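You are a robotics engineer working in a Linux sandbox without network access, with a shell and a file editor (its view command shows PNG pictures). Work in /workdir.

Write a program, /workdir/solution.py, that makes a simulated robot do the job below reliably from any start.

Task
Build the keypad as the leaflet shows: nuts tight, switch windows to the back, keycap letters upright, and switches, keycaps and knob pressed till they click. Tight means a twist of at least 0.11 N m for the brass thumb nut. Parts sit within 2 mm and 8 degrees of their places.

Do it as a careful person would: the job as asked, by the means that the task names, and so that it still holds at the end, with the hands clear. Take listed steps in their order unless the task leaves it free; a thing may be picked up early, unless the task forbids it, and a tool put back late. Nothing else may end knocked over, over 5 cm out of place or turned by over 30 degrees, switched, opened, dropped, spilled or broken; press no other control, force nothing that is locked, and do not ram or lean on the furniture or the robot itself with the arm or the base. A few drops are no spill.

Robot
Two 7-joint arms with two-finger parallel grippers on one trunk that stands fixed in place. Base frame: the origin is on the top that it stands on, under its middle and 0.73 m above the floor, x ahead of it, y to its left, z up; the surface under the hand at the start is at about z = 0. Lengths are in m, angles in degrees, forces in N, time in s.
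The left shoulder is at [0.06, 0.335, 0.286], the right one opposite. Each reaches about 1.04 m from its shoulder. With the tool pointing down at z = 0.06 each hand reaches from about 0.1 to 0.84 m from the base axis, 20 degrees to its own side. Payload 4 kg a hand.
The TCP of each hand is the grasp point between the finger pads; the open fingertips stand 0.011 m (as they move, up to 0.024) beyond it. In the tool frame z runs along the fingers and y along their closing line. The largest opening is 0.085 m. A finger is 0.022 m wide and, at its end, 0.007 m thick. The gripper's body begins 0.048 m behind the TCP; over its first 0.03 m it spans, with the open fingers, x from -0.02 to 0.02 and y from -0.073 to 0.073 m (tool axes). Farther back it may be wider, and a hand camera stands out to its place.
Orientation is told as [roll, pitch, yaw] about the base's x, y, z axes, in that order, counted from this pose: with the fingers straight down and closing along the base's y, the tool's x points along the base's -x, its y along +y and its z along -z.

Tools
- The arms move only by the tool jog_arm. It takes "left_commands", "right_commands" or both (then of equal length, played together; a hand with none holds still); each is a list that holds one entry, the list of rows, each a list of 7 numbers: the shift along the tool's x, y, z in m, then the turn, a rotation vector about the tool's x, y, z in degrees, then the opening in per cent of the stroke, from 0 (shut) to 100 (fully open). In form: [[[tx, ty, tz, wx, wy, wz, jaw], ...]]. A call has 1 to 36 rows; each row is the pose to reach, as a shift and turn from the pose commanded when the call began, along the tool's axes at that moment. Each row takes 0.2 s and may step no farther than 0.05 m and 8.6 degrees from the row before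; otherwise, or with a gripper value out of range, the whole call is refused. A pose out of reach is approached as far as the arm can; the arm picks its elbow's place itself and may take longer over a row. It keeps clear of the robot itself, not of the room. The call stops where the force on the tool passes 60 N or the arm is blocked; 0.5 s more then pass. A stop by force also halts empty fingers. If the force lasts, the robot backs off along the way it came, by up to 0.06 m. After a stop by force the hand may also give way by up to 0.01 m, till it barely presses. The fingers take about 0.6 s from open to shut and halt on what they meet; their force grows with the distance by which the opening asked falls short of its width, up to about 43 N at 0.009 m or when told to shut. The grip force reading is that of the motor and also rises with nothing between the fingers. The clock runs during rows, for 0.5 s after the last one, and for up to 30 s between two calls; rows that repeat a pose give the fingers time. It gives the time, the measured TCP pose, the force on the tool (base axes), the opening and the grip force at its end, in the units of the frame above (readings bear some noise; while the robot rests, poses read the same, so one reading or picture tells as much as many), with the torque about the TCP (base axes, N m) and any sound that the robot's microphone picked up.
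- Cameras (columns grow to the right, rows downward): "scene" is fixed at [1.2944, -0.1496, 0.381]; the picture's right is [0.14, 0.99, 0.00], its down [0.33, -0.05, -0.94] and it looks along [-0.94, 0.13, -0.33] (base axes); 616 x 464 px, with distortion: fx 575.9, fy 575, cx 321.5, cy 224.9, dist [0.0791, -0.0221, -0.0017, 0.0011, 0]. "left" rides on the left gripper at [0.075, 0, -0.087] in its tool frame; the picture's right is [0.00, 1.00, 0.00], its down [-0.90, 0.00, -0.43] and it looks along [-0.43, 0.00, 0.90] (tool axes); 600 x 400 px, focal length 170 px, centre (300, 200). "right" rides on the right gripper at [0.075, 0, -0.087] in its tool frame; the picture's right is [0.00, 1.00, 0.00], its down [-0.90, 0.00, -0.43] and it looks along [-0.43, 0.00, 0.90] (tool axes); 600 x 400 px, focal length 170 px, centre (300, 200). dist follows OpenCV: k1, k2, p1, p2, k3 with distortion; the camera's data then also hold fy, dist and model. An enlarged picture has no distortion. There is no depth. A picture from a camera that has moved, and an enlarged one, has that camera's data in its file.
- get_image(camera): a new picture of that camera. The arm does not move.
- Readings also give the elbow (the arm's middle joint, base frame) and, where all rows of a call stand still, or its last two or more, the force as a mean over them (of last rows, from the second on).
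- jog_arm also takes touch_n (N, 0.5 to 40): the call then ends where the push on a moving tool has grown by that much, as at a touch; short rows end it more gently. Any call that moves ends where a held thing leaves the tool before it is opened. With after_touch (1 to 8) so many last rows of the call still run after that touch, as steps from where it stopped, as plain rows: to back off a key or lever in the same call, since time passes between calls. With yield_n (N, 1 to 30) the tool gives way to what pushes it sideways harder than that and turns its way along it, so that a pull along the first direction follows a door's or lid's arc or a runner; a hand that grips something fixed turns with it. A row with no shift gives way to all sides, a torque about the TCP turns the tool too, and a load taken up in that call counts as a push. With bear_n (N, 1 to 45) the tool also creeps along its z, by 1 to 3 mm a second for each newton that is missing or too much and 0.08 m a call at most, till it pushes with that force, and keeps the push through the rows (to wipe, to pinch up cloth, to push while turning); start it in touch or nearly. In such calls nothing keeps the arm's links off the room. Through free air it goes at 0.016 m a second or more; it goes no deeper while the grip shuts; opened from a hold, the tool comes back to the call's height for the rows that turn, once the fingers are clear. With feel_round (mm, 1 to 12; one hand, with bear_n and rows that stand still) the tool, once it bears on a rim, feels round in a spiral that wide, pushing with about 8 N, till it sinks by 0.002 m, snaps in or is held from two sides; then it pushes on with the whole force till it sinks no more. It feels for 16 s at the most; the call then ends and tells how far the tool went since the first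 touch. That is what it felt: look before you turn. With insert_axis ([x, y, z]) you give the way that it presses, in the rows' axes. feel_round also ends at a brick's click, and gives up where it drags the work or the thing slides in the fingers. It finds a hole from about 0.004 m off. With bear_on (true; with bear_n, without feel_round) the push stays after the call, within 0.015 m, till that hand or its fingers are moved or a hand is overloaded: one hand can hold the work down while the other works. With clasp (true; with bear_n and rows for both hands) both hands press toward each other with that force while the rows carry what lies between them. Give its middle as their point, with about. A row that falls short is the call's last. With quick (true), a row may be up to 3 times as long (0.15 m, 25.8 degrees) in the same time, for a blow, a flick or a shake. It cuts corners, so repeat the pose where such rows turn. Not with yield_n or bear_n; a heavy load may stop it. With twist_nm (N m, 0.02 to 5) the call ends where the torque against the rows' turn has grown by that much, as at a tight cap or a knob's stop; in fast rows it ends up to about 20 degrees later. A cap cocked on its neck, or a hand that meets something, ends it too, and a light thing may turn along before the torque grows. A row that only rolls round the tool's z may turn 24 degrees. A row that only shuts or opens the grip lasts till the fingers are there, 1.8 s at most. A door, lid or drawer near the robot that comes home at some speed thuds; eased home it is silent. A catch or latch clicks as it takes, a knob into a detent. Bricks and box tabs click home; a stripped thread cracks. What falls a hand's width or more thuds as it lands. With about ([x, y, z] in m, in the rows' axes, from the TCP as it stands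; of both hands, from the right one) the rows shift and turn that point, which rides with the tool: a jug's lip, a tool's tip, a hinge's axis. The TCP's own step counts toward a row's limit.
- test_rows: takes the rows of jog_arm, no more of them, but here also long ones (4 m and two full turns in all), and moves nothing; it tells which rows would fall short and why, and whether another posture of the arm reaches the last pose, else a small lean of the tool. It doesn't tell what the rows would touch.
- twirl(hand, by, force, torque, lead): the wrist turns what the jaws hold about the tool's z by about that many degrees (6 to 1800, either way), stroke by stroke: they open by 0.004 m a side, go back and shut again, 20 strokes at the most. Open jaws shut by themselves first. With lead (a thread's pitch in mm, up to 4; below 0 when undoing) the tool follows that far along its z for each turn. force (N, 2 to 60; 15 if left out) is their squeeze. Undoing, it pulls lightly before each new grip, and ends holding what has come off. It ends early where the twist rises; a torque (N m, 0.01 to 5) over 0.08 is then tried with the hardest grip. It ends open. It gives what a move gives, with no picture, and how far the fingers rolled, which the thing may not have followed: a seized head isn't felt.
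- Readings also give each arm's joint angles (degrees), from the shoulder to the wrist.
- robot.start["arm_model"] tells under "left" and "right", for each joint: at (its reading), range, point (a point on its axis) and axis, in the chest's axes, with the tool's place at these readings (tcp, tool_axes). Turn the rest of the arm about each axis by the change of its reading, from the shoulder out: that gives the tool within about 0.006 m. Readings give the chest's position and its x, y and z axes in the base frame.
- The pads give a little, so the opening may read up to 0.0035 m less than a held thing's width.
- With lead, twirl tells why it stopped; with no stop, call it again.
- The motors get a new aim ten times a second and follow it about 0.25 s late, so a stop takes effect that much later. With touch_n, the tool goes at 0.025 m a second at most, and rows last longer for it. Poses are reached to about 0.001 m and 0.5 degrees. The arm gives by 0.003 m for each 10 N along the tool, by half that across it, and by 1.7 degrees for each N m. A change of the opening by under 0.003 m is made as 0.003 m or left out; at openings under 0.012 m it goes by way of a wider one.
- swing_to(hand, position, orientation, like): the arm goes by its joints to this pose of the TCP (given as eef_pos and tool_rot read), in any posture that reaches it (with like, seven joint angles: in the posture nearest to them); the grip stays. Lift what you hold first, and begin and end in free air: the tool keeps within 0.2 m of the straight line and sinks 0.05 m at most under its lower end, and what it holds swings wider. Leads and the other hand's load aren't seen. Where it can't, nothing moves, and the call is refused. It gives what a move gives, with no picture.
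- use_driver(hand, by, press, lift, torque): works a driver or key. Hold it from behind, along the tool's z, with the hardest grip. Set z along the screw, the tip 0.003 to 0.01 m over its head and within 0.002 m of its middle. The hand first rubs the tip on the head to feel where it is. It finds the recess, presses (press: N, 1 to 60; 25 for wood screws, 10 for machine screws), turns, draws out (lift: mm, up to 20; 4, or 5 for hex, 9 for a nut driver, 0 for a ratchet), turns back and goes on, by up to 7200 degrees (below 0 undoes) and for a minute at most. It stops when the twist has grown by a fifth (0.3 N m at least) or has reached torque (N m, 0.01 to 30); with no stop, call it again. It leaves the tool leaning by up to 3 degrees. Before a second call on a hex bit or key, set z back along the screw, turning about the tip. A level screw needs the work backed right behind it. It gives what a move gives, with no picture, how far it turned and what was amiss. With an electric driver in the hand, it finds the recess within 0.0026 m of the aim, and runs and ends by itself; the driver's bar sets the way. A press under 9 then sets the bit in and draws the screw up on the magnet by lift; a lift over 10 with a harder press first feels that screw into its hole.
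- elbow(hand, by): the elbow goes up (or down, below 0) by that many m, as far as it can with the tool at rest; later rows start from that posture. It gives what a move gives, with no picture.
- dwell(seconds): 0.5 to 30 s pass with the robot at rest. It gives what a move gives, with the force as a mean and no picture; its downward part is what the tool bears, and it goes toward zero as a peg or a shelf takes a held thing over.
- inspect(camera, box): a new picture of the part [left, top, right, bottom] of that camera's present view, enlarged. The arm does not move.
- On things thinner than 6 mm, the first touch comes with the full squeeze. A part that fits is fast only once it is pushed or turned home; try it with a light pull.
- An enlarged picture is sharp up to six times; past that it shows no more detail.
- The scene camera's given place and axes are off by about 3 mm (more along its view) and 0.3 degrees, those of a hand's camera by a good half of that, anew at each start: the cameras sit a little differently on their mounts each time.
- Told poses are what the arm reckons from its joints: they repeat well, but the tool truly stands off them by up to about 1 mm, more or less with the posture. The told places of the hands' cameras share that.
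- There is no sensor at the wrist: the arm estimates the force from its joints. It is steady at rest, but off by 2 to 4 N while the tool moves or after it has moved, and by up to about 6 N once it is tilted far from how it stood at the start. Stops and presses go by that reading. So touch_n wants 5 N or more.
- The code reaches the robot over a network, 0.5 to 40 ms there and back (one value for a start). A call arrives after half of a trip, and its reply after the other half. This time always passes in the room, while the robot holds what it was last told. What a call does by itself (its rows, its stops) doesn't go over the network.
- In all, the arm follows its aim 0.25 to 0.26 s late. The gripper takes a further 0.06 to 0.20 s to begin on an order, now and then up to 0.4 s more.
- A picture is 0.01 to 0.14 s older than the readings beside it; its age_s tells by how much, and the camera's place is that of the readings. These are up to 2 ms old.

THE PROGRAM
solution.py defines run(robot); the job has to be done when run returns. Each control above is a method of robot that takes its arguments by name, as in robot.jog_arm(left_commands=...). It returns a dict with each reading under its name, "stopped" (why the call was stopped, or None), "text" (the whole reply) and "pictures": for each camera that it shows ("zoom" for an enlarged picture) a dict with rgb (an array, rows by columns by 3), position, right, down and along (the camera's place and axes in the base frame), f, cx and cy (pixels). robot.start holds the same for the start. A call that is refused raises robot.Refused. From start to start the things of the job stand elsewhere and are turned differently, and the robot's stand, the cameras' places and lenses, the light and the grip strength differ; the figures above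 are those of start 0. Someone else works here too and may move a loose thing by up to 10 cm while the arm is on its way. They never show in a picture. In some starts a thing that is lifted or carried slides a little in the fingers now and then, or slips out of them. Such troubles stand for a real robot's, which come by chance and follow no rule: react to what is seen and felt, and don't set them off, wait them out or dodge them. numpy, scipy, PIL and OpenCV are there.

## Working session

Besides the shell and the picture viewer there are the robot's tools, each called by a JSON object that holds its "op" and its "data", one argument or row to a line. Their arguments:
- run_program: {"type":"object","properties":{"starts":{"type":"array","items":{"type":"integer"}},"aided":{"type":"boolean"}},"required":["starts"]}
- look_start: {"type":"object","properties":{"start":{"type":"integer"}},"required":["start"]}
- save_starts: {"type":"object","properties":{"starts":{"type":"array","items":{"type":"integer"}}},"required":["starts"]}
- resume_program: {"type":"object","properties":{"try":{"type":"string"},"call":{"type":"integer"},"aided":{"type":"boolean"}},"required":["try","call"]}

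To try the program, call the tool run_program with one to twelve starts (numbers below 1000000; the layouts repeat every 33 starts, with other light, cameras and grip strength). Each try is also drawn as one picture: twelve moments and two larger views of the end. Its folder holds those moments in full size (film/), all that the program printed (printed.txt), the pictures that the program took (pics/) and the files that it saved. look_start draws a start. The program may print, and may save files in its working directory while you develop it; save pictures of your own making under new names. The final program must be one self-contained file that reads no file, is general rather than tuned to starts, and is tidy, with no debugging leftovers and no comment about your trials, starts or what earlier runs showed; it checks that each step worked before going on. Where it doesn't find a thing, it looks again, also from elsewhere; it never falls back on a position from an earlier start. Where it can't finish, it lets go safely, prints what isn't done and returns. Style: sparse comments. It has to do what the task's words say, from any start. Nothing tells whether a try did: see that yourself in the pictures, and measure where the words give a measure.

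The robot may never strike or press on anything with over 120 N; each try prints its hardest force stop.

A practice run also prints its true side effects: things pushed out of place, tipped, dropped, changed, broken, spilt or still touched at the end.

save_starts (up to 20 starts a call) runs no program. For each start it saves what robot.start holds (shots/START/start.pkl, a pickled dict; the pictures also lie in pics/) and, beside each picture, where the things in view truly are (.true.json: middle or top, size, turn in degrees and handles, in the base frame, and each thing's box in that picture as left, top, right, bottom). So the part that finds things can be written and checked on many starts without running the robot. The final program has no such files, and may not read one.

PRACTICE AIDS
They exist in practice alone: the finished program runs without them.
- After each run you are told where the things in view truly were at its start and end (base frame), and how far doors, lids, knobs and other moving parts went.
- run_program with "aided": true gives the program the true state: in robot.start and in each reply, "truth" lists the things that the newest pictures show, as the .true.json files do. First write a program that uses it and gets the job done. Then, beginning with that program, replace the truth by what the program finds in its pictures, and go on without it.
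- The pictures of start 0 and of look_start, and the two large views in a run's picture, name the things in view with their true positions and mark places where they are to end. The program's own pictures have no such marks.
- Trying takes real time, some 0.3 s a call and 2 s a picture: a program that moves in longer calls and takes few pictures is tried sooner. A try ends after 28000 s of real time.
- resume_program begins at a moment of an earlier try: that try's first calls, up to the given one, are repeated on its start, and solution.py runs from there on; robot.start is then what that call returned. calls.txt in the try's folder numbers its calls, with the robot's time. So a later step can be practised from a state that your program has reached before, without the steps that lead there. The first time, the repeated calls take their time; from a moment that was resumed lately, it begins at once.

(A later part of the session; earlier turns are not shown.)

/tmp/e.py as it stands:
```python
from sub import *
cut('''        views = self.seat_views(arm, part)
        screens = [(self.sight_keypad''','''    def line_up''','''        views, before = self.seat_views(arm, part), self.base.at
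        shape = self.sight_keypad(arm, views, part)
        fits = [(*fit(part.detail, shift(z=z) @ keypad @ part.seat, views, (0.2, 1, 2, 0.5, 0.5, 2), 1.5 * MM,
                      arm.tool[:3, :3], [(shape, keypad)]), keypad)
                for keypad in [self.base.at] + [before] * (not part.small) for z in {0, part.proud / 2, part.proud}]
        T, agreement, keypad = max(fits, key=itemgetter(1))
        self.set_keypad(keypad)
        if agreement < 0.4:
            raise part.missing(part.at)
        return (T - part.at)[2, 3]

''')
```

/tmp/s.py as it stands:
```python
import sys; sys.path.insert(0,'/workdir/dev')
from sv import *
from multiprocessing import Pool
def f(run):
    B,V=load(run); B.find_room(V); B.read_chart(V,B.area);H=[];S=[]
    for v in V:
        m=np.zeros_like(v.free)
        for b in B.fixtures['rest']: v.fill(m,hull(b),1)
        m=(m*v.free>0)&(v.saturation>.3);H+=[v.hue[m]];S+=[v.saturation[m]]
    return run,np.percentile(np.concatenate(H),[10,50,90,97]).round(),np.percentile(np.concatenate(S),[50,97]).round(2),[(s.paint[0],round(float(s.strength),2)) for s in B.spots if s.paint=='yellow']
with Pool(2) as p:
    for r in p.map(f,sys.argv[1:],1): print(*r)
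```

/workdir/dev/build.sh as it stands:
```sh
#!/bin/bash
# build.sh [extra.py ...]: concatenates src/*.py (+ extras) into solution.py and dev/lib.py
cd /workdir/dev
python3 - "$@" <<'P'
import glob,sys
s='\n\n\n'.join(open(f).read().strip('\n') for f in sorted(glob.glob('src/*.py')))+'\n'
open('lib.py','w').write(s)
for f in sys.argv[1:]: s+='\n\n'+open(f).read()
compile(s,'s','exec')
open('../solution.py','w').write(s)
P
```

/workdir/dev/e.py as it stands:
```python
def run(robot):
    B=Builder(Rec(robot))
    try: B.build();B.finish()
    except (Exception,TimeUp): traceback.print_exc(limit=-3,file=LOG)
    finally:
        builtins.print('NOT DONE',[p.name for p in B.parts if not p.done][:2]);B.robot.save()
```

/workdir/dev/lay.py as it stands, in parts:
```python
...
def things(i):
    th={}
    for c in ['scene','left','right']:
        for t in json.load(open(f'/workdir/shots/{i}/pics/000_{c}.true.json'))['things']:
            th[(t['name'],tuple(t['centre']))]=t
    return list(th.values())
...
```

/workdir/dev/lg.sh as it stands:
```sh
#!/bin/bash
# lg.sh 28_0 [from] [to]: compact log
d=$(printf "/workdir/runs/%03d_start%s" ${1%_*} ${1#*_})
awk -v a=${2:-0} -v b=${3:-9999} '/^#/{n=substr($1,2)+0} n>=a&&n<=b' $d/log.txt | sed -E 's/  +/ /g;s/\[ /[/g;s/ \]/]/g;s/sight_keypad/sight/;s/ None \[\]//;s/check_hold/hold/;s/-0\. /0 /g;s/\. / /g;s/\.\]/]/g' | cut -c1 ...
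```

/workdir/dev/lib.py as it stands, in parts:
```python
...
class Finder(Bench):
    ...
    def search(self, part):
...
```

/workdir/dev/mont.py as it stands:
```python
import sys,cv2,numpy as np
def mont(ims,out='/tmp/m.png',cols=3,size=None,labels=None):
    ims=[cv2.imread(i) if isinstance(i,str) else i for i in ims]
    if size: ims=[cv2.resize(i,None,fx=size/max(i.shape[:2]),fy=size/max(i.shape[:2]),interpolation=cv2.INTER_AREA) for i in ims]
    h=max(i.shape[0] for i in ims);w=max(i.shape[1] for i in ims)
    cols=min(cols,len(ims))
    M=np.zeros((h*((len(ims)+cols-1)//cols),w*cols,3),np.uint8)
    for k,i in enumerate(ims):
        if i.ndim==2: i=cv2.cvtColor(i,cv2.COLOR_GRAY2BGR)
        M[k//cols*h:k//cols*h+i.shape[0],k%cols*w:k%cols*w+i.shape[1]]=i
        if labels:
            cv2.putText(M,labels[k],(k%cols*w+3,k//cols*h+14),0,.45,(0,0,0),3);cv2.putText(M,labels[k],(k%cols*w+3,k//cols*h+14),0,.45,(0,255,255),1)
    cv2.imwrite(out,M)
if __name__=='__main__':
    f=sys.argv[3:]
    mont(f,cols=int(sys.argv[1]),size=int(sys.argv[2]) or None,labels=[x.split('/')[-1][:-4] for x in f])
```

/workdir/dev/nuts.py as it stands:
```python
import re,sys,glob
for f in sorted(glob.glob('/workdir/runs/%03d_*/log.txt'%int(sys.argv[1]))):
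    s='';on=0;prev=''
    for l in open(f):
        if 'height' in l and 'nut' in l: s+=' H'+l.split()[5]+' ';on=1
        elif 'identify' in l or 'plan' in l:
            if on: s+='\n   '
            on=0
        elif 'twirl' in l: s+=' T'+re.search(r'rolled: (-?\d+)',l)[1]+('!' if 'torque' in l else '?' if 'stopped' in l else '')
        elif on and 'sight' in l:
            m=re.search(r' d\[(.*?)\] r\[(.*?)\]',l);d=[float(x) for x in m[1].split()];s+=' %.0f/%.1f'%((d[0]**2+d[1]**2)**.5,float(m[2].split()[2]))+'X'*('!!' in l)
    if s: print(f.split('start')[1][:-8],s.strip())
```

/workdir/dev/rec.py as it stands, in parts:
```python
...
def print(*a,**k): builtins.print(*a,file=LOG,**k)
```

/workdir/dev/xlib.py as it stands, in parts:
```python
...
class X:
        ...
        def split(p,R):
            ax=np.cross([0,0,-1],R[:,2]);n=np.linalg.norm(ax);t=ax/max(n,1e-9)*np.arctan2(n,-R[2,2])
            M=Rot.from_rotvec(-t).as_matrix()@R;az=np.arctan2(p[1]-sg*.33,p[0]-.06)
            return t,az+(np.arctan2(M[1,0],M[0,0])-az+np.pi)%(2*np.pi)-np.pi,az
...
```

```bash
cd /workdir/dev; W=130 bash lg.sh 33_48 148 200; W=130 bash lg.sh 33_120 930 983; python3 nuts.py 33 | cut -c1-150; W=130 bash lg.sh 32_117 380 440
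```

```text
#151 t168/178 identify left nut [160.7 195.5 0] y-4 t0 
#151 t168/178 plan left nut r c2.5 lean0 pitch0 tip[0 0 1.5] 
#155 t171/181 review left nut [160.6 195.4 0] y-2 t0 ag0.85 
#160 t178/187 hold w15.7 ag0.97 d[-0.4 -0.3 0.3] r[-0.1 -1.6 0] 
#164 t181/192 sight [289.2 -106.7 0.1] y-0 t0 ag0.82 d[-0.2 -0.6 0] r[0 0 -0.2] 
#167 t183/195 hold w15.7 ag0.38 d[5.1 0 1.9] r[-0.1 30.3 0.1] !! the left nut sits badly in the fingers 
#167 TROUBLE left nut : the left nut sits badly in the fingers
#170 t186/199 hold w15.7 ag0.97 d[-0.2 -0.2 0.2] r[-0.1 -0.6 -0] 
#173 t193/203 put_aside 
#176 t194/206 identify left nut [335.7 -15.8 0] y7 t0 
#176 t194/206 plan left nut l c1.2 lean0 pitch0 tip[0 0 1.5] 
#181 t203/212 review left nut [335.5 -16 0] y9 t0 ag0.93 
#186 t209/219 hold w15.7 ag0.82 d[-0.2 0 -0.3] r[-0.7 -1.9 -0.1] 
#190 t213/225 sight [289.1 -106.7 0.1] y-0 t0 ag0.95 d[-0.1 0 -0] r[0 0 0.1] 
#193 t215/228 hold w15.7 ag0.90 d[0.3 0 -0.3] r[0 -0.1 -0] 
#194 jog err [-0.5 0.1 -2.3] F [-1.6 -1.13 -4.54]
#200 t223/252 sight [288.9 -106.7 0.1] y0 t0 ag1.00 d[-0.1 -0.1 0] r[0 0 0.2] 
#200 t223/252 height left nut 4.87 ag0.97 d[0 0.1 0.5] r[0 0.1 -0.1] 
#200 t223/252 turning l c-8.9 lean0 pitch0 tip[0 0 6] half75 / r c1.7 lean30 pitch30 tip[72 -47 8.7] 
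#933 t1350/1813 identify purple keycap [262.7 -366.8 14] y-131 t0 
#933 t1350/1813 plan purple keycap l c4.9 lean0 pitch0 tip[-6 0 2.1] 
#937 t1355/1817 review purple keycap [262.7 -366.6 14] y-131 t0 ag0.99 
#942 t1361/1821 hold w16.6 ag0.88 d[0.3 -0.1 0.1] r[-0.1 0 0.1] 
#946 t1368/1828 sight [262.7 -139.6 0.1] y-14 t0 ag0.90 d[-0.3 0 0] r[0 0 -0] 
#949 t1370/1830 hold w16.6 ag0.81 d[-0.9 0 -0.7] r[0.1 -0.8 0.2] 
#950 jog err [0.2 0 -3.4] F [-0.66 -2.7 -5.51]
#953 t1376/1842 press True F[-2.8 7.7 20.8] 
#956 t1381/1852 plan knob r c9.3 lean15 pitch45 tip[-2.2 -1.4 6.2] 
#960 t1392/1858 review knob None ag0.54 !! the knob is not where it should be 
#960 TROUBLE knob : the knob is not where it should be
#963 t1395/1860 identify knob [219.3 13.4 -0] y-0 t0 
#963 t1395/1860 plan knob l c0.3 lean0 pitch0 tip[0 0 2] 
#967 t1398/1862 review knob [219.3 13.4 -0] y4 t0 ag0.92 
#972 t1405/1867 hold w20.7 ag0.97 d[0 0.2 0.2] r[0 0.9 0] 
#976 t1408/1871 sight [262.7 -139.5 0.1] y-14 t0 ag0.93 d[0 0.1 0] r[0 0 0] 
#979 t1410/1873 hold w20.7 ag0.83 d[0.1 0.1 0.2] r[-0.1 0.1 -0] 
#980 jog err [0 -0.1 -2] F [0.07 -1.17 -4.5]
#983 t1415/1887 press True F[-1.7 7.2 22.1] 
The keypad is built.
102 H4.36  1/0.1 H4.63  0/0.3 0/0.2 0/0.1 0/0.1 1/-0.1 0/0.2 T150 0/0.1 T150 2/-0.4 T121! 8/-6.2 0/0.0 H0.90 
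    H5.05  0/-0.3 H4.91  0/-0.1 0/0.3 0/-0.0 0/-0.2 0/0.0 0/-0.0 0/0.1 0/0.0 0/0.1 0/0.1 0/-0.0 T90 0/-0.0 T90 0/0.1 T90 0/0.0 T90 2/-1.5 T22! 1/0.2 0
116 H4.76  0/0.0 H4.59  0/0.0 0/0.1 0/0.1 0/-0.0 0/-0.0 1/0.0 T150 1/-0.3 T150 0/0.0 T150 0/-0.6 T11! 3/-1.3 0/-0.0 H0.89 
    H4.75  0/0.0 H5.20  1/-0.1 1/-0.6 0/-0.3 1/-0.5 0/-0.5 0/-0.1 0/-0.2 T138! 6/-5.1 0/0.0 H0.13
120 H4.09  0/-0.1 H4.72  0/-0.1 1/-0.0 1/-0.0 0/-0.3 1/-0.0 1/-0.2 0/0.0 T150 1/-0.2 T28! 3/-2.7 0/0.0 H0.11 
    H5.77  1/-0.1 H4.94  1/0.1 0/-0.2 1/0.4 1/-0.5 1/-0.4 1/-0.3 1/0.1 T150 1/0.5 T18! 1/-0.2 1/-0.0 H0.72
121 H4.98  1/-0.0 H5.12  1/-0.1 1/-0.2 0/-0.4 0/0.1 1/0.1 0/-0.7 1/0.3 T150 6/-4.7 T11! 6/0.2 0/0.0 H0.45 
    H4.50  0/0.1 H4.70  0/-0.2 1/-0.2 0/0.1 0/-0.1 1/-0.3 0/-0.2 0/-0.0 T111! 0/-0.6 1/-0.0 H0.37
124 H5.68  0/-0.0 H5.13  1/-0.6 1/-0.2 1/-0.3 0/0.2 1/-0.1 0/-0.3 0/-0.3 T150 1/-1.1 T38! 2/-1.5 1/-0.2 H0.36 
    H4.75  1/-0.3 H5.04  0/0.1 0/-0.1 0/0.0 0/-0.0 0/-0.1 0/0.0 0/-0.1 0/0.0 0/-0.2 0/-0.0 0/-0.0 T90 1/0.1 T90 1/-0.1 T90 5/-4.1 T2! 0/-0.1 0/0.0 H0.
125 H4.58  2/0.1 H5.65  0/0.0 0/0.1 1/-0.0 0/0.1 0/0.2 0/0.0 0/0.3 0/0.0 0/-0.2 0/-0.1 0/-0.1 T90 1/0.1 T90 0/0.2 T79! 3/-2.6 0/0.0 H0.24 
    H4.47
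126 H4.72  1/0.0 H4.99  1/-0.8 1/0.2 1/-0.1 1/0.0 0/-0.1 0/0.0 0/0.1 T137! 6/-4.3 0/-0.0 H-0.09 
    H4.25  0/0.4 H4.99  0/-0.8 2/0.6 1/0.1 0/-0.2 1/-0.3 1/0.1 1/-0.1 T139! 4/-3.4 0/-0.0 H0.96
48 H4.87  0/-0.0 H4.75  1/-0.1 0/0.0 0/0.1 1/0.0 0/0.2 0/0.1 0/0.0 T104! 4/-3.4 0/-0.8 H0.09 
    H4.90  0/0.0 H4.22  1/-0.4 0/-0.1 0/-0.1 0/-0.2 0/-0.1 0/-0.1 T150 0/-0.0 T150 0/-0.2 T87! 3/-1.8 0/-0.0 H-0.09
81 H5.19  2/-0.4 H4.82  1/0.7 0/-0.2 0/0.0 0/0.0 1/-0.0 0/0.1 0/-0.1 T138! 4/-3.2 0/-0.2 H0.31 
    H5.17  1/0.0 H5.05  1/0.2 2/0.3 1/-0.2 1/-0.1 1/0.0 1/-0.2 1/-0.1 T150 4/-1.9 T22! 2/0.6 1/0.0 H-0.30
98 H4.16  0/0.1 H4.32  1/0.3 0/-0.6 1/-0.2 1/-0.4 1/-0.2 0/-0.5 T150 0/-0.1 T150 0/-0.1 T133! 3/-3.0 0/-0.0 H-0.54 
    H4.14  0/-0.0 H5.44  0/-0.1 1/0.0 0/0.2 1/0.0 0/0.1 1/-0.1 0/0.1 T146 0/0.1 T2! 3/-1.1 0/-0.6 H0.00
#381 t569/1080 put_aside 
#384 t572/1085 identify nothing yellow [0.37 -0.06 0.01] 
#387 t577/1092 identify nothing yellow [0.46 0.15 0.03] 
#394 t587/1103 identify yellow switch [360.8 -57.6 10.1] y47 t104 
#394 t587/1103 plan yellow switch r c6.9 lean34 pitch70 tip[0 1.9 7.7] 
#399 t598/1111 review yellow switch [359.7 -55.3 10.1] y47 t104 ag0.70 
#404 t604/1117 hold w15.7 ag0.74 d[-0.2 -0.3 0.3] r[-0.1 1.3 -0.1] 
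#408 t612/1126 hold w15.7 ag0.83 d[0.2 0 1.5] r[0.5 1 0.6] 
#411 t619/1132 put_aside 
#415 t627/1138 identify yellow switch [367.9 -62.4 0.3] y147 t30 
#415 t627/1138 plan yellow switch r c0.4 lean30 pitch0 tip[0 0 8.8] 
#420 t637/1146 review yellow switch [367.2 -61.1 0.3] y147 t30 ag0.80 
#425 t643/1153 hold w14.0 ag0.87 d[0.2 0.3 0.1] r[0.3 -0.5 -0.1] 
#428 t647/1158 hold w14.0 ag0.85 d[-0.1 0 0.2] r[0.1 0.4 -0.1] 
#431 t653/1163 put_aside 
#434 t659/1170 identify yellow switch [365.6 -59.1 0.2] y102 t23 
#434 t659/1170 plan yellow switch l c2.3 lean23 pitch0 tip[0 0 8.8] 
#439 t674/1181 review yellow switch [365.7 -60.8 0.7] y102 t23 ag0.75 
```

```bash
cd /workdir/dev; cat > /tmp/a.py <<'E'
import glob,re,numpy as np
from lay import things
n=0;bad=[]
for f in sorted(glob.glob('/workdir/runs/03*/log.txt')):
    k=int(f.split('start')[1].split('/')[0])%33;T=things(k)
    for l in open(f):
        m=re.search(r'identify (\w+) (switch|keycap) \[(.*?)\] y(-?\d+) t(\d+)',l)
        if m:
            p=np.array(m[3].split(),float)/1e3
            for t in T:
                if t['name']==m[1]+' '+m[2].replace('switch','key switch') and np.hypot(*(p[:2]-t['centre'][:2]))<.003:
                    n+=1;d=(int(m[4])-t['yaw']+180)%360-180
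                    if abs(d)>6: bad.append((f.split('/')[3],l[:80],t['yaw'],t['tilt']))
print(n,*bad,sep='\n')
E
OMP_NUM_THREADS=1 python3 - < /tmp/a.py; OMP_NUM_THREADS=1 timeout 570 python3 fake.py | cut -c1-140
```

```text
345
0 cpu14 sw314 [] ['blue swit p90>t104', 'blue swit p80>t15']
1 cpu14 sw293 [] ['blue keyc p170>t105', 'blue keyc p80>t15']
2 cpu11 sw280 [] ['left nut p20>t0']
3 cpu15 sw297 [] ['base p0>t0', 'blue swit p10>t0', 'knob p20>t0']
4 cpu23 sw365 [] ['base p0>t0', 'right nut p50>t0', 'yellow sw p120>t104', 'yellow sw p80>t30', 'red switc p60>t15', 'yellow ke p20>t0']
5 cpu40 sw351 [] ['base p0>t0', 'yellow ke p30>t0', 'the left arm has no free way', 'red keyca p170>t105', 'red keyca p80>t30']
6 cpu23 sw318 [] ['base p0>t0', 'red switc p10>t0', 'yellow ke p20>t0', 'knob p20>t0']
7 cpu14 sw290 [] ['green swi p30>t0', 'yellow sw p20>t0']
8 cpu18 sw285 [] ['base p0>t0', 'plate p40>t0']
9 cpu22 sw334 [] ['base p0>t0', 'yellow sw p10>t0', 'red keyca p10>t0', 'purple ke p170>t105', 'purple ke p60>t15']
10 cpu59 sw365 [] ['base p10>t0', 'yellow ke p10>t0', 'red keyca p0>t0']
11 cpu15 sw286 [] ['green swi p20>t0', 'red switc p20>t0']
12 cpu12 sw300 [] []
13 cpu13 sw321 [] ['blue swit p80>t15']
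14 cpu13 sw298 [] ['blue swit p40>t0', 'blue keyc p10>t0', 'red keyca p20>t0']
15 cpu13 sw342 [] ['yellow ke p60>t0']
16 cpu13 sw290 [] ['board p30>t0', 'plate p30>t0', 'left nut p30>t0']
17 cpu21 sw338 [] ['base p0>t0', 'green swi p80>t15', 'yellow sw p10>t0', 'knob p30>t0']
18 cpu16 sw305 [] ['yellow sw p40>t0', 'red switc p40>t0', 'yellow ke p30>t0']
19 cpu13 sw296 [] ['board p30>t0']
20 cpu20 sw307 [] ['base p0>t0', 'left nut p30>t0', 'purple sw p80>t15', 'blue keyc p10>t0']
21 cpu12 sw318 [] ['yellow ke p10>t0']
22 cpu20 sw294 [] ['base p0>t0', 'board p20>t0', 'plate p20>t0']
23 cpu21 sw285 [] ['base p0>t0']
24 cpu17 sw339 [] ['base p20>t0', 'purple ke p10>t0']
25 cpu15 sw303 [] ['base p0>t0', 'board p20>t0']
26 cpu20 sw349 [] ['blue swit p100>t104', 'blue swit p80>t15', 'purple sw p20>t0']
27 cpu18 sw361 [] ['base p0>t0', 'red switc p20>t0', 'yellow ke p30>t0', 'purple ke p20>t0']
28 cpu16 sw301 [] ['green key p20>t0', 'purple ke p0>t0']
29 cpu18 sw311 [] ['left nut p20>t0', 'green swi p80>t15', 'blue swit p110>t104', 'blue swit p80>t30', 'blue keyc p0>t0']
30 cpu15 sw275 [] ['blue keyc p10>t0']
31 cpu11 sw289 [] ['blue swit p0>t0']
32 cpu61 sw452 [] ['base p0>t0', 'board p40>t0', 'green swi p10>t0', 'yellow sw p10>t0', 'yellow ke p60>t0', 'purple ke p0>t0']
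```

```bash
cd /workdir/dev; bash build.sh rec.py dbg.py case.py e.py && cp ../solution.py snap/34.py
```

```text
(no output)
```

{"op": "run_program", "data": {
  "starts": [140,162,163,142,136,141,145,135,158,137]
}}

```text
start 140: the program ran to its end; ended at 1077 s after 772 calls; force stops 0; side effects: none; picture: runs/034_start140/film.png
truly, at the start (base frame, m): keypad base middle [0.682, 0.178, 0.016], turned -36.0 degrees; keypad circuit board middle [0.694, 0.025, 0.01], turned 173.0 degrees; switch plate middle [0.9, -0.002, 0.019], turned -167.0 degrees; brass thumb nut middle [0.753, -0.038, 0.006], turned 166.0 degrees; brass thumb nut middle [0.532, -0.037, 0.006], turned 21.0 degrees; yellow key switch middle [0.175, -0.038, 0.009], turned -155.0 degrees; red key switch middle [0.516, 0.081, 0.009], turned -40.0 degrees; green key switch middle [0.355, -0.099, 0.009], turned -108.0 degrees; blue key switch middle [0.525, 0.117, 0.009], turned -72.0 degrees; purple key switch middle [0.495, 0.17, 0.009], turned 1.0 degrees; yellow keycap middle [0.563, 0.017, 0.005], turned 21.0 degrees; red keycap middle [0.286, -0.119, 0.005], turned 16.0 degrees; green keycap middle [0.66, -0.087, 0.005], turned -173.0 degrees; blue keycap middle [0.196, 0.066, 0.005], turned 154.0 degrees; purple keycap middle [0.435, 0.087, 0.005], turned 62.0 degrees; volume knob middle [0.611, -0.096, 0.008], turned -22.0 degrees
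truly, at the end (base frame, m): keypad base middle [0.374, 0.189, 0.016], turned -133.0 degrees; keypad circuit board middle [0.374, 0.189, 0.024], turned -133.0 degrees; switch plate middle [0.374, 0.19, 0.018], turned -133.0 degrees; brass thumb nut middle [0.327, 0.127, 0.027], turned -154.0 degrees; brass thumb nut middle [0.433, 0.241, 0.027], turned 50.0 degrees; red key switch middle [0.38, 0.182, 0.022], turned -133.0 degrees; green key switch middle [0.379, 0.209, 0.022], turned -133.0 degrees; blue key switch middle [0.353, 0.181, 0.022], turned -133.0 degrees; purple key switch middle [0.331, 0.157, 0.022], turned -133.0 degrees; yellow keycap middle [0.366, 0.195, 0.033], turned -133.0 degrees; red keycap middle [0.38, 0.182, 0.033], turned -133.0 degrees; green keycap middle [0.379, 0.209, 0.033], turned -133.0 degrees; blue keycap middle [0.353, 0.181, 0.033], turned -133.0 degrees; purple keycap middle [0.331, 0.157, 0.033], turned -133.0 degrees; volume knob middle [0.406, 0.223, 0.031], turned 73.0 degrees; keypad leaflet middle [0.469, -0.302, 0.133], turned -178.0 degrees
NOT DONE []

start 162: the program ran to its end; ended at 1107 s after 719 calls; force stops 0; side effects: none; picture: runs/034_start162/film.png
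truly, at the start (base frame, m): keypad base middle [0.428, 0.152, 0.016], turned -8.0 degrees; keypad circuit board middle [0.714, 0.15, 0.01], turned 96.0 degrees; switch plate middle [0.788, -0.099, 0.019], turned -179.0 degrees; brass thumb nut middle [0.618, 0.148, 0.006], turned -142.0 degrees; brass thumb nut middle [0.544, -0.008, 0.006], turned -99.0 degrees; yellow key switch middle [0.571, -0.119, 0.009], turned -166.0 degrees; red key switch middle [0.076, -0.051, 0.009], turned -69.0 degrees; green key switch middle [0.363, -0.128, 0.009], turned 36.0 degrees; blue key switch middle [0.159, 0.112, 0.009], turned -25.0 degrees; purple key switch middle [0.604, 0.029, 0.009], turned 68.0 degrees; yellow keycap middle [0.218, -0.019, 0.019], turned -44.0 degrees; red keycap middle [0.239, -0.116, 0.005], turned -172.0 degrees; green keycap middle [0.196, 0.013, 0.019], turned -168.0 degrees; blue keycap middle [0.1, 0.067, 0.005], turned 44.0 degrees; purple keycap middle [0.416, -0.105, 0.005], turned 22.0 degrees; volume knob middle [0.621, -0.116, 0.008], turned -167.0 degrees
truly, at the end (base frame, m): keypad base middle [0.442, 0.158, 0.016], turned -21.0 degrees; keypad circuit board middle [0.442, 0.158, 0.024], turned -20.0 degrees; switch plate middle [0.442, 0.158, 0.018], turned -20.0 degrees; brass thumb nut middle [0.372, 0.193, 0.027], turned 159.0 degrees; brass thumb nut middle [0.518, 0.138, 0.027], turned -113.0 degrees; yellow key switch middle [0.441, 0.149, 0.022], turned -20.0 degrees; red key switch middle [0.447, 0.166, 0.022], turned -20.0 degrees; green key switch middle [0.423, 0.155, 0.022], turned -21.0 degrees; blue key switch middle [0.459, 0.142, 0.022], turned -20.0 degrees; purple key switch middle [0.488, 0.131, 0.022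], turned -21.0 degrees; yellow keycap middle [0.441, 0.149, 0.033], turned -21.0 degrees; red keycap middle [0.447, 0.166, 0.033], turned -21.0 degrees; green keycap middle [0.423, 0.155, 0.033], turned -21.0 degrees; blue keycap middle [0.459, 0.142, 0.033], turned -20.0 degrees; purple keycap middle [0.488, 0.131, 0.033], turned -21.0 degrees; volume knob middle [0.399, 0.174, 0.031], turned -111.0 degrees
NOT DONE []

start 163: the program ran to its end; ended at 1001 s after 703 calls; force stops 0; side effects: none; picture: runs/034_start163/film.png
truly, at the start (base frame, m): keypad base middle [0.357, -0.041, 0.016], turned -170.0 degrees; keypad circuit board middle [0.172, 0.272, 0.01], turned 72.0 degrees; switch plate middle [0.392, 0.159, 0.019], turned -94.0 degrees; brass thumb nut middle [0.487, 0.299, 0.006], turned -174.0 degrees; brass thumb nut middle [0.214, -0.048, 0.006], turned -96.0 degrees; yellow key switch middle [0.163, -0.217, 0.009], turned 161.0 degrees; red key switch middle [0.414, -0.422, 0.009], turned -49.0 degrees; green key switch middle [0.287, -0.477, 0.009], turned -108.0 degrees; blue key switch middle [0.145, -0.03, 0.009], turned 50.0 degrees; purple key switch middle [0.375, 0.029, 0.009], turned -77.0 degrees; yellow keycap middle [0.435, -0.177, 0.005], turned 103.0 degrees; red keycap middle [0.413, -0.302, 0.005], turned -47.0 degrees; green keycap middle [0.395, -0.121, 0.005], turned -89.0 degrees; blue keycap middle [0.215, -0.267, 0.005], turned -97.0 degrees; purple keycap middle [0.447, -0.113, 0.005], turned 168.0 degrees; volume knob middle [0.293, 0.315, 0.008], turned -105.0 degrees
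truly, at the end (base frame, m): keypad base middle [0.294, -0.02, 0.016], turned -87.0 degrees; keypad circuit board middle [0.295, -0.02, 0.024], turned -86.0 degrees; switch plate middle [0.294, -0.02, 0.018], turned -87.0 degrees; brass thumb nut middle [0.298, 0.058, 0.027], turned 66.0 degrees; brass thumb nut middle [0.307, -0.097, 0.027], turned -118.0 degrees; red key switch middle [0.304, -0.022, 0.022], turned -87.0 degrees; purple key switch middle [0.288, -0.074, 0.022], turned -87.0 degrees; yellow keycap middle [0.285, -0.023, 0.033], turned -87.0 degrees; red keycap middle [0.304, -0.022, 0.033], turned -87.0 degrees; green keycap middle [0.284, -0.004, 0.033], turned -87.0 degrees; blue keycap middle [0.286, -0.042, 0.033], turned -87.0 degrees; purple keycap middle [0.288, -0.074, 0.033], turned -87.0 degrees; volume knob middle [0.292, 0.026, 0.031], turned -146.0 degrees; keypad leaflet middle [0.599, -0.022, 0.133], turned -93.0 degrees
NOT DONE []

start 142: the program ran to its end; ended at 1218 s after 816 calls; force stops 0; side effects: none; picture: runs/034_start142/film.png
truly, at the start (base frame, m): keypad base middle [0.136, 0.148, 0.016], turned 26.0 degrees; keypad circuit board middle [0.422, 0.043, 0.01], turned 89.0 degrees; switch plate middle [0.284, 0.334, 0.019], turned -99.0 degrees; brass thumb nut middle [0.4, 0.24, 0.006], turned -48.0 degrees; brass thumb nut middle [0.363, 0.024, 0.006], turned -6.0 degrees; yellow key switch middle [0.235, -0.123, 0.009], turned 7.0 degrees; red key switch middle [0.229, -0.297, 0.009], turned 145.0 degrees; green key switch middle [0.228, -0.228, 0.009], turned -66.0 degrees; blue key switch middle [0.44, -0.096, 0.009], turned 149.0 degrees; purple key switch middle [0.474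, 0.048, 0.009], turned -128.0 degrees; yellow keycap middle [0.084, -0.076, 0.005], turned -152.0 degrees; red keycap middle [0.154, -0.067, 0.005], turned -13.0 degrees; green keycap middle [0.318, 0.109, 0.005], turned 171.0 degrees; blue keycap middle [0.401, -0.141, 0.005], turned -126.0 degrees; volume knob middle [0.384, 0.431, 0.008], turned -28.0 degrees; board rest middle [0.244, 0.353, 0.008], turned -99.0 degrees
truly, at the end (base frame, m): keypad base middle [0.501, -0.24, 0.016], turned -30.0 degrees; keypad circuit board middle [0.502, -0.24, 0.024], turned -30.0 degrees; switch plate middle [0.502, -0.24, 0.018], turned -30.0 degrees; brass thumb nut middle [0.438, -0.194, 0.027], turned -59.0 degrees; brass thumb nut middle [0.573, -0.272, 0.027], turned -90.0 degrees; blue key switch middle [0.515, -0.258, 0.022], turned -30.0 degrees; purple key switch middle [0.543, -0.274, 0.022], turned -30.0 degrees; green keycap middle [0.482, -0.24, 0.033], turned -30.0 degrees; blue keycap middle [0.515, -0.258, 0.033], turned -30.0 degrees; volume knob middle [0.462, -0.217, 0.031], turned -28.0 degrees; keypad leaflet middle [0.6, 0.07, 0.133], turned -89.0 degrees
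NOT DONE []

start 136: the program ran to its end; ended at 1917 s after 1158 calls; force stops 0; side effects: none; picture: runs/034_start136/film.png
truly, at the start (base frame, m): keypad base middle [0.213, -0.01, 0.016], turned -115.0 degrees; keypad circuit board middle [0.354, -0.053, 0.01], turned -83.0 degrees; switch plate middle [0.292, 0.264, 0.019], turned -107.0 degrees; brass thumb nut middle [0.093, 0.104, 0.006], turned -137.0 degrees; brass thumb nut middle [0.082, 0.02, 0.006], turned 109.0 degrees; yellow key switch middle [0.113, 0.028, 0.007], turned -86.0 degrees; red key switch middle [0.208, -0.388, 0.007], turned 4.0 degrees; green key switch middle [0.422, -0.022, 0.009], turned 170.0 degrees; blue key switch middle [0.301, 0.083, 0.009], turned 179.0 degrees; purple key switch middle [0.319, -0.273, 0.009], turned -168.0 degrees; yellow keycap middle [0.133, -0.272, 0.005], turned 163.0 degrees; red keycap middle [0.153, -0.231, 0.005], turned 131.0 degrees; green keycap middle [0.298, -0.402, 0.005], turned -62.0 degrees; blue keycap middle [0.286, -0.289, 0.019], turned 75.0 degrees; purple keycap middle [0.118, -0.175, 0.005], turned -110.0 degrees; volume knob middle [0.436, 0.243, 0.008], turned 39.0 degrees
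truly, at the end (base frame, m): keypad base middle [0.388, 0.155, 0.016], turned -83.0 degrees; keypad circuit board middle [0.388, 0.155, 0.024], turned -83.0 degrees; switch plate middle [0.388, 0.155, 0.018], turned -83.0 degrees; brass thumb nut middle [0.387, 0.233, 0.027], turned 142.0 degrees; brass thumb nut middle [0.405, 0.079, 0.027], turned 166.0 degrees; green key switch middle [0.377, 0.171, 0.022], turned -83.0 degrees; purple key switch middle [0.385, 0.102, 0.022], turned -83.0 degrees; yellow keycap middle [0.379, 0.152, 0.033], turned -83.0 degrees; red keycap middle [0.398, 0.154, 0.033], turned -83.0 degrees; green keycap middle [0.377, 0.171, 0.033], turned -84.0 degrees; blue keycap middle [0.381, 0.133, 0.033], turned -83.0 degrees; purple keycap middle [0.385, 0.102, 0.033], turned -83.0 degrees; volume knob middle [0.383, 0.201, 0.031], turned 12.0 degrees
NOT DONE []

start 141: the program ran to its end; ended at 1629 s after 1122 calls; force stops 0; side effects: none; picture: runs/034_start141/film.png
truly, at the start (base frame, m): keypad base middle [0.17, 0.144, 0.016], turned 92.0 degrees; keypad circuit board middle [0.258, 0.408, 0.01], turned 127.0 degrees; switch plate middle [0.382, 0.24, 0.019], turned -90.0 degrees; brass thumb nut middle [0.328, 0.049, 0.006], turned 41.0 degrees; brass thumb nut middle [0.162, 0.281, 0.006], turned 153.0 degrees; yellow key switch middle [0.138, -0.027, 0.009], turned 79.0 degrees; red key switch middle [0.394, -0.398, 0.009], turned 172.0 degrees; green key switch middle [0.202, 0.005, 0.009], turned 48.0 degrees; blue key switch middle [0.357, -0.033, 0.009], turned 46.0 degrees; purple key switch middle [0.453, -0.158, 0.009], turned -62.0 degrees; yellow keycap middle [0.267, 0.006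, 0.005], turned -131.0 degrees; red keycap middle [0.284, -0.444, 0.005], turned -140.0 degrees; green keycap middle [0.295, 0.139, 0.005], turned 172.0 degrees; blue keycap middle [0.425, -0.295, 0.005], turned 159.0 degrees; purple keycap middle [0.223, -0.114, 0.005], turned -110.0 degrees; volume knob middle [0.219, -0.076, 0.008], turned 42.0 degrees
truly, at the end (base frame, m): keypad base middle [0.34, -0.148, 0.016], turned 111.0 degrees; keypad circuit board middle [0.34, -0.148, 0.024], turned 111.0 degrees; switch plate middle [0.34, -0.148, 0.018], turned 111.0 degrees; brass thumb nut middle [0.304, -0.078, 0.027], turned -6.0 degrees; brass thumb nut middle [0.36, -0.224, 0.027], turned 120.0 degrees; red key switch middle [0.33, -0.149, 0.022], turned 111.0 degrees; green key switch middle [0.355, -0.16, 0.022], turned 111.0 degrees; blue key switch middle [0.341, -0.125, 0.022], turned 111.0 degrees; purple key switch middle [0.33, -0.095, 0.022], turned 111.0 degrees; yellow keycap middle [0.348, -0.143, 0.033], turned 111.0 degrees; red keycap middle [0.33, -0.149, 0.033], turned 111.0 degrees; green keycap middle [0.355, -0.16, 0.033], turned 111.0 degrees; blue keycap middle [0.341, -0.125, 0.033], turned 111.0 degrees; purple keycap middle [0.33, -0.095, 0.033], turned 111.0 degrees; volume knob middle [0.356, -0.191, 0.031], turned 119.0 degrees; keypad leaflet middle [0.534, 0.095, 0.133], turned -93.0 degrees
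NOT DONE []

start 145: the program ran to its end; ended at 1200 s after 804 calls; force stops 0; side effects: none; picture: runs/034_start145/film.png
truly, at the start (base frame, m): keypad base middle [0.26, 0.079, 0.016], turned -125.0 degrees; keypad circuit board middle [0.192, 0.462, 0.01], turned -134.0 degrees; switch plate middle [0.433, 0.297, 0.019], turned -81.0 degrees; brass thumb nut middle [0.37, 0.414, 0.006], turned 93.0 degrees; brass thumb nut middle [0.406, 0.024, 0.006], turned -168.0 degrees; yellow key switch middle [0.227, -0.142, 0.009], turned 18.0 degrees; red key switch middle [0.148, -0.117, 0.009], turned 175.0 degrees; green key switch middle [0.444, -0.229, 0.009], turned 111.0 degrees; blue key switch middle [0.219, -0.071, 0.008], turned 16.0 degrees; purple key switch middle [0.459, 0.157, 0.009], turned 22.0 degrees; yellow keycap middle [0.401, -0.228, 0.005], turned -101.0 degrees; red keycap middle [0.319, -0.259, 0.019], turned 120.0 degrees; green keycap middle [0.157, 0.181, 0.005], turned 25.0 degrees; blue keycap middle [0.079, -0.059, 0.005], turned -118.0 degrees; purple keycap middle [0.174, -0.212, 0.005], turned -114.0 degrees; volume knob middle [0.318, 0.198, 0.008], turned -98.0 degrees
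truly, at the end (base frame, m): keypad base middle [0.254, 0.078, 0.016], turned -136.0 degrees; keypad circuit board middle [0.254, 0.078, 0.024], turned -136.0 degrees; switch plate middle [0.254, 0.078, 0.018], turned -136.0 degrees; brass thumb nut middle [0.315, 0.127, 0.027], turned 8.0 degrees; brass thumb nut middle [0.203, 0.018, 0.027], turned 164.0 degrees; red key switch middle [0.259, 0.07, 0.022], turned -136.0 degrees; purple key switch middle [0.209, 0.048, 0.022], turned -136.0 degrees; yellow keycap middle [0.246, 0.084, 0.033], turned -136.0 degrees; red keycap middle [0.259, 0.07, 0.033], turned -136.0 degrees; green keycap middle [0.26, 0.097, 0.033], turned -136.0 degrees; blue keycap middle [0.232, 0.071, 0.033], turned -136.0 degrees; purple keycap middle [0.209, 0.048, 0.033], turned -136.0 degrees; volume knob middle [0.287, 0.11, 0.031], turned -164.0 degrees; black parts block middle [0.284, -0.187, 0.007], turned -95.0 degrees; keypad leaflet middle [0.595, 0.083, 0.133], turned -88.0 degrees
NOT DONE []

start 135: the program ran to its end; ended at 1129 s after 782 calls; force stops 0; side effects: none; picture: runs/034_start135/film.png
truly, at the start (base frame, m): keypad base middle [0.098, 0.133, 0.016], turned -105.0 degrees; keypad circuit board middle [0.252, 0.178, 0.022], turned -69.0 degrees; switch plate middle [0.361, 0.245, 0.019], turned -73.0 degrees; brass thumb nut middle [0.311, 0.411, 0.006], turned -110.0 degrees; brass thumb nut middle [0.343, 0.113, 0.006], turned -43.0 degrees; yellow key switch middle [0.418, -0.384, 0.009], turned 125.0 degrees; red key switch middle [0.397, -0.275, 0.009], turned -41.0 degrees; green key switch middle [0.371, -0.042, 0.009], turned 2.0 degrees; blue key switch middle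 [0.246, -0.401, 0.009], turned 92.0 degrees; purple key switch middle [0.461, 0.063, 0.009], turned -169.0 degrees; yellow keycap middle [0.161, -0.077, 0.005], turned -175.0 degrees; red keycap middle [0.365, -0.08, 0.005], turned 161.0 degrees; green keycap middle [0.182, -0.188, 0.005], turned -50.0 degrees; blue keycap middle [0.383, 0.088, 0.005], turned -53.0 degrees; purple keycap middle [0.316, -0.057, 0.005], turned -71.0 degrees; volume knob middle [0.108, 0.268, 0.008], turned 82.0 degrees
truly, at the end (base frame, m): keypad base middle [0.256, 0.028, 0.016], turned 175.0 degrees; keypad circuit board middle [0.256, 0.028, 0.024], turned 175.0 degrees; switch plate middle [0.256, 0.028, 0.018], turned 175.0 degrees; brass thumb nut middle [0.177, 0.028, 0.027], turned 144.0 degrees; brass thumb nut middle [0.333, 0.013, 0.027], turned -51.0 degrees; red key switch middle [0.253, 0.019, 0.022], turned 175.0 degrees; green key switch middle [0.273, 0.036, 0.022], turned 175.0 degrees; blue key switch middle [0.235, 0.04, 0.022], turned 175.0 degrees; purple key switch middle [0.204, 0.043, 0.022], turned 175.0 degrees; yellow keycap middle [0.254, 0.038, 0.033], turned 175.0 degrees; red keycap middle [0.253, 0.019, 0.033], turned 175.0 degrees; green keycap middle [0.273, 0.036, 0.033], turned 175.0 degrees; blue keycap middle [0.235, 0.04, 0.033], turned 175.0 degrees; purple keycap middle [0.204, 0.043, 0.033], turned 175.0 degrees; volume knob middle [0.302, 0.024, 0.031], turned -10.0 degrees; keypad leaflet middle [0.606, 0.042, 0.133], turned -94.0 degrees
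NOT DONE []

start 158: the program ran to its end; ended at 1304 s after 839 calls; force stops 0; side effects: none; picture: runs/034_start158/film.png
truly, at the start (base frame, m): keypad base middle [0.231, -0.013, 0.016], turned -34.0 degrees; keypad circuit board middle [0.142, 0.175, 0.01], turned 25.0 degrees; switch plate middle [0.351, 0.192, 0.019], turned -102.0 degrees; brass thumb nut middle [0.219, 0.356, 0.006], turned -1.0 degrees; brass thumb nut middle [0.458, 0.221, 0.006], turned -180.0 degrees; yellow key switch middle [0.369, 0.073, 0.009], turned 96.0 degrees; red key switch middle [0.42, -0.319, 0.009], turned 77.0 degrees; green key switch middle [0.4, -0.007, 0.009], turned -19.0 degrees; blue key switch middle [0.268, -0.115, 0.008], turned -174.0 degrees; purple key switch middle [0.267, -0.442, 0.009], turned 103.0 degrees; yellow keycap middle [0.124, -0.155, 0.005], turned -102.0 degrees; red keycap middle [0.428, -0.24, 0.005], turned 111.0 degrees; green keycap middle [0.361, -0.404, 0.005], turned -98.0 degrees; blue keycap middle [0.207, -0.192, 0.005], turned 10.0 degrees; purple keycap middle [0.283, -0.217, 0.019], turned 129.0 degrees; keypad leaflet middle [0.582, -0.071, 0.133], turned -86.0 degrees
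truly, at the end (base frame, m): keypad base middle [0.312, -0.002, 0.016], turned -64.0 degrees; keypad circuit board middle [0.312, -0.002, 0.024], turned -64.0 degrees; switch plate middle [0.312, -0.002, 0.018], turned -64.0 degrees; brass thumb nut middle [0.285, 0.072, 0.027], turned -93.0 degrees; brass thumb nut middle [0.354, -0.068, 0.027], turned 124.0 degrees; yellow key switch middle [0.305, -0.008, 0.022], turned -64.0 degrees; red key switch middle [0.322, 0.0, 0.022], turned -64.0 degrees; green key switch middle [0.296, 0.009, 0.022], turned -64.0 degrees; blue key switch middle [0.313, -0.025, 0.022], turned -64.0 degrees; yellow keycap middle [0.305, -0.008, 0.033], turned -64.0 degrees; red keycap middle [0.322, 0.0, 0.033], turned -64.0 degrees; green keycap middle [0.296, 0.009, 0.033], turned -64.0 degrees; blue keycap middle [0.313, -0.025, 0.033], turned -64.0 degrees; purple keycap middle [0.327, -0.054, 0.033], turned -64.0 degrees; volume knob middle [0.292, 0.04, 0.031], turned 145.0 degrees; keypad leaflet middle [0.582, -0.071, 0.133], turned -86.0 degrees
NOT DONE []

start 137: the program ran to its end; ended at 1142 s after 754 calls; force stops 0; side effects: none; picture: runs/034_start137/film.png
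truly, at the start (base frame, m): keypad base middle [0.207, -0.155, 0.016], turned 16.0 degrees; keypad circuit board middle [0.202, 0.175, 0.01], turned 101.0 degrees; switch plate middle [0.418, 0.152, 0.019], turned -85.0 degrees; brass thumb nut middle [0.258, 0.039, 0.006], turned 93.0 degrees; yellow key switch middle [0.425, -0.297, 0.009], turned 129.0 degrees; red key switch middle [0.433, -0.372, 0.009], turned -88.0 degrees; green key switch middle [0.256, -0.525, 0.009], turned -46.0 degrees; blue key switch middle [0.435, -0.261, 0.009], turned -166.0 degrees; purple key switch middle [0.409, -0.458, 0.009], turned -121.0 degrees; yellow keycap middle [0.148, -0.376, 0.005], turned 121.0 degrees; red keycap middle [0.312, -0.212, 0.005], turned 57.0 degrees; green keycap middle [0.374, -0.123, 0.005], turned -40.0 degrees; blue keycap middle [0.299, -0.56, 0.005], turned 134.0 degrees; purple keycap middle [0.369, -0.363, 0.005], turned -121.0 degrees; volume knob middle [0.316, -0.029, 0.008], turned 168.0 degrees; keypad leaflet middle [0.572, -0.07, 0.133], turned -89.0 degrees
truly, at the end (base frame, m): keypad base middle [0.384, 0.009, 0.016], turned 111.0 degrees; keypad circuit board middle [0.383, 0.009, 0.024], turned 111.0 degrees; switch plate middle [0.384, 0.009, 0.018], turned 111.0 degrees; brass thumb nut middle [0.404, -0.067, 0.027], turned 127.0 degrees; brass thumb nut middle [0.348, 0.079, 0.027], turned 77.0 degrees; yellow key switch middle [0.392, 0.014, 0.022], turned 111.0 degrees; red key switch middle [0.374, 0.008, 0.022], turned 111.0 degrees; blue key switch middle [0.385, 0.032, 0.022], turned 111.0 degrees; purple key switch middle [0.373, 0.062, 0.022], turned 111.0 degrees; yellow keycap middle [0.392, 0.014, 0.033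], turned 111.0 degrees; red keycap middle [0.374, 0.008, 0.033], turned 111.0 degrees; green keycap middle [0.399, -0.003, 0.033], turned 111.0 degrees; blue keycap middle [0.385, 0.032, 0.033], turned 111.0 degrees; purple keycap middle [0.373, 0.062, 0.033], turned 112.0 degrees; volume knob middle [0.4, -0.034, 0.031], turned 156.0 degrees; keypad leaflet middle [0.572, -0.07, 0.133], turned -89.0 degrees
NOT DONE []
```

```bash
cd /workdir/dev; OMP_NUM_THREADS=1 python3 - 34_140 34_162 34_163 34_142 34_136 34_141 34_145 34_135 34_158 34_137 < cs.py; bash tr.sh 34 | cut -c1-130; cat tr.sh
```

```text
== 135 #777 t1121/1856 The keypad is built.
#657 LOST in swing_to w0.0 z72 True
#657 knob : the knob is not where it should be
#686 knob : the knob is not where it should be
== 136 #1153 t1909/2648 The keypad is built.
#1077 LOST in swing_to w0.0 z82 True
#1077 red keycap : the red keycap is not where it should be
== 137 #749 t1133/2162 The keypad is built.
#650 LOST in jog_arm w0.0 z71 False
#650 red keycap : the red keycap is not where it should be
== 140 #767 t1068/2044 The keypad is built.
== 141 #1116 t1619/2587 The keypad is built.
#152 LOST in swing_to w42.3 z108 True
#152 plate : the plate is not where it should be
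#168 plate : no hand can take the plate
#179 plate : no hand can take the plate
#184 plate : no hand can take the plate
#190 plate : no hand can take the plate
#195 plate : no hand can take the plate
#200 plate : no hand can take the plate
== 142 #811 t1210/2314 The keypad is built.
== 145 #799 t1191/2134 The keypad is built.
#382 green switch : the green switch is not where it should be
== 158 #834 t1296/2239 The keypad is built.
#101 board : the board is not where it should be
#779 LOST in swing_to w0.0 z84 True
#779 purple keycap : the purple keycap is not where it should be
== 162 #714 t1097/2399 The keypad is built.
== 163 #698 t993/1926 The keypad is built.
#!/bin/bash
# tr.sh 30: troubles of each start in a run
for d in $(ls -d /workdir/runs/$(printf %03d $1)_start* | sort -V); do echo "== ${d##*start} $(grep -o '^#[0-9]* t[0-9/]*' $d/log.txt | tail -1) $(tail -1 $d/log.txt | cut -c1-60)"; grep -E "TROUBLE|LOST|LETTER|push_home|heard|Error" $d/log.txt | sed -E 's/  +/ /g;s/TROUBLE //' | cut -c1-110 | head -${2:-8}; done
```

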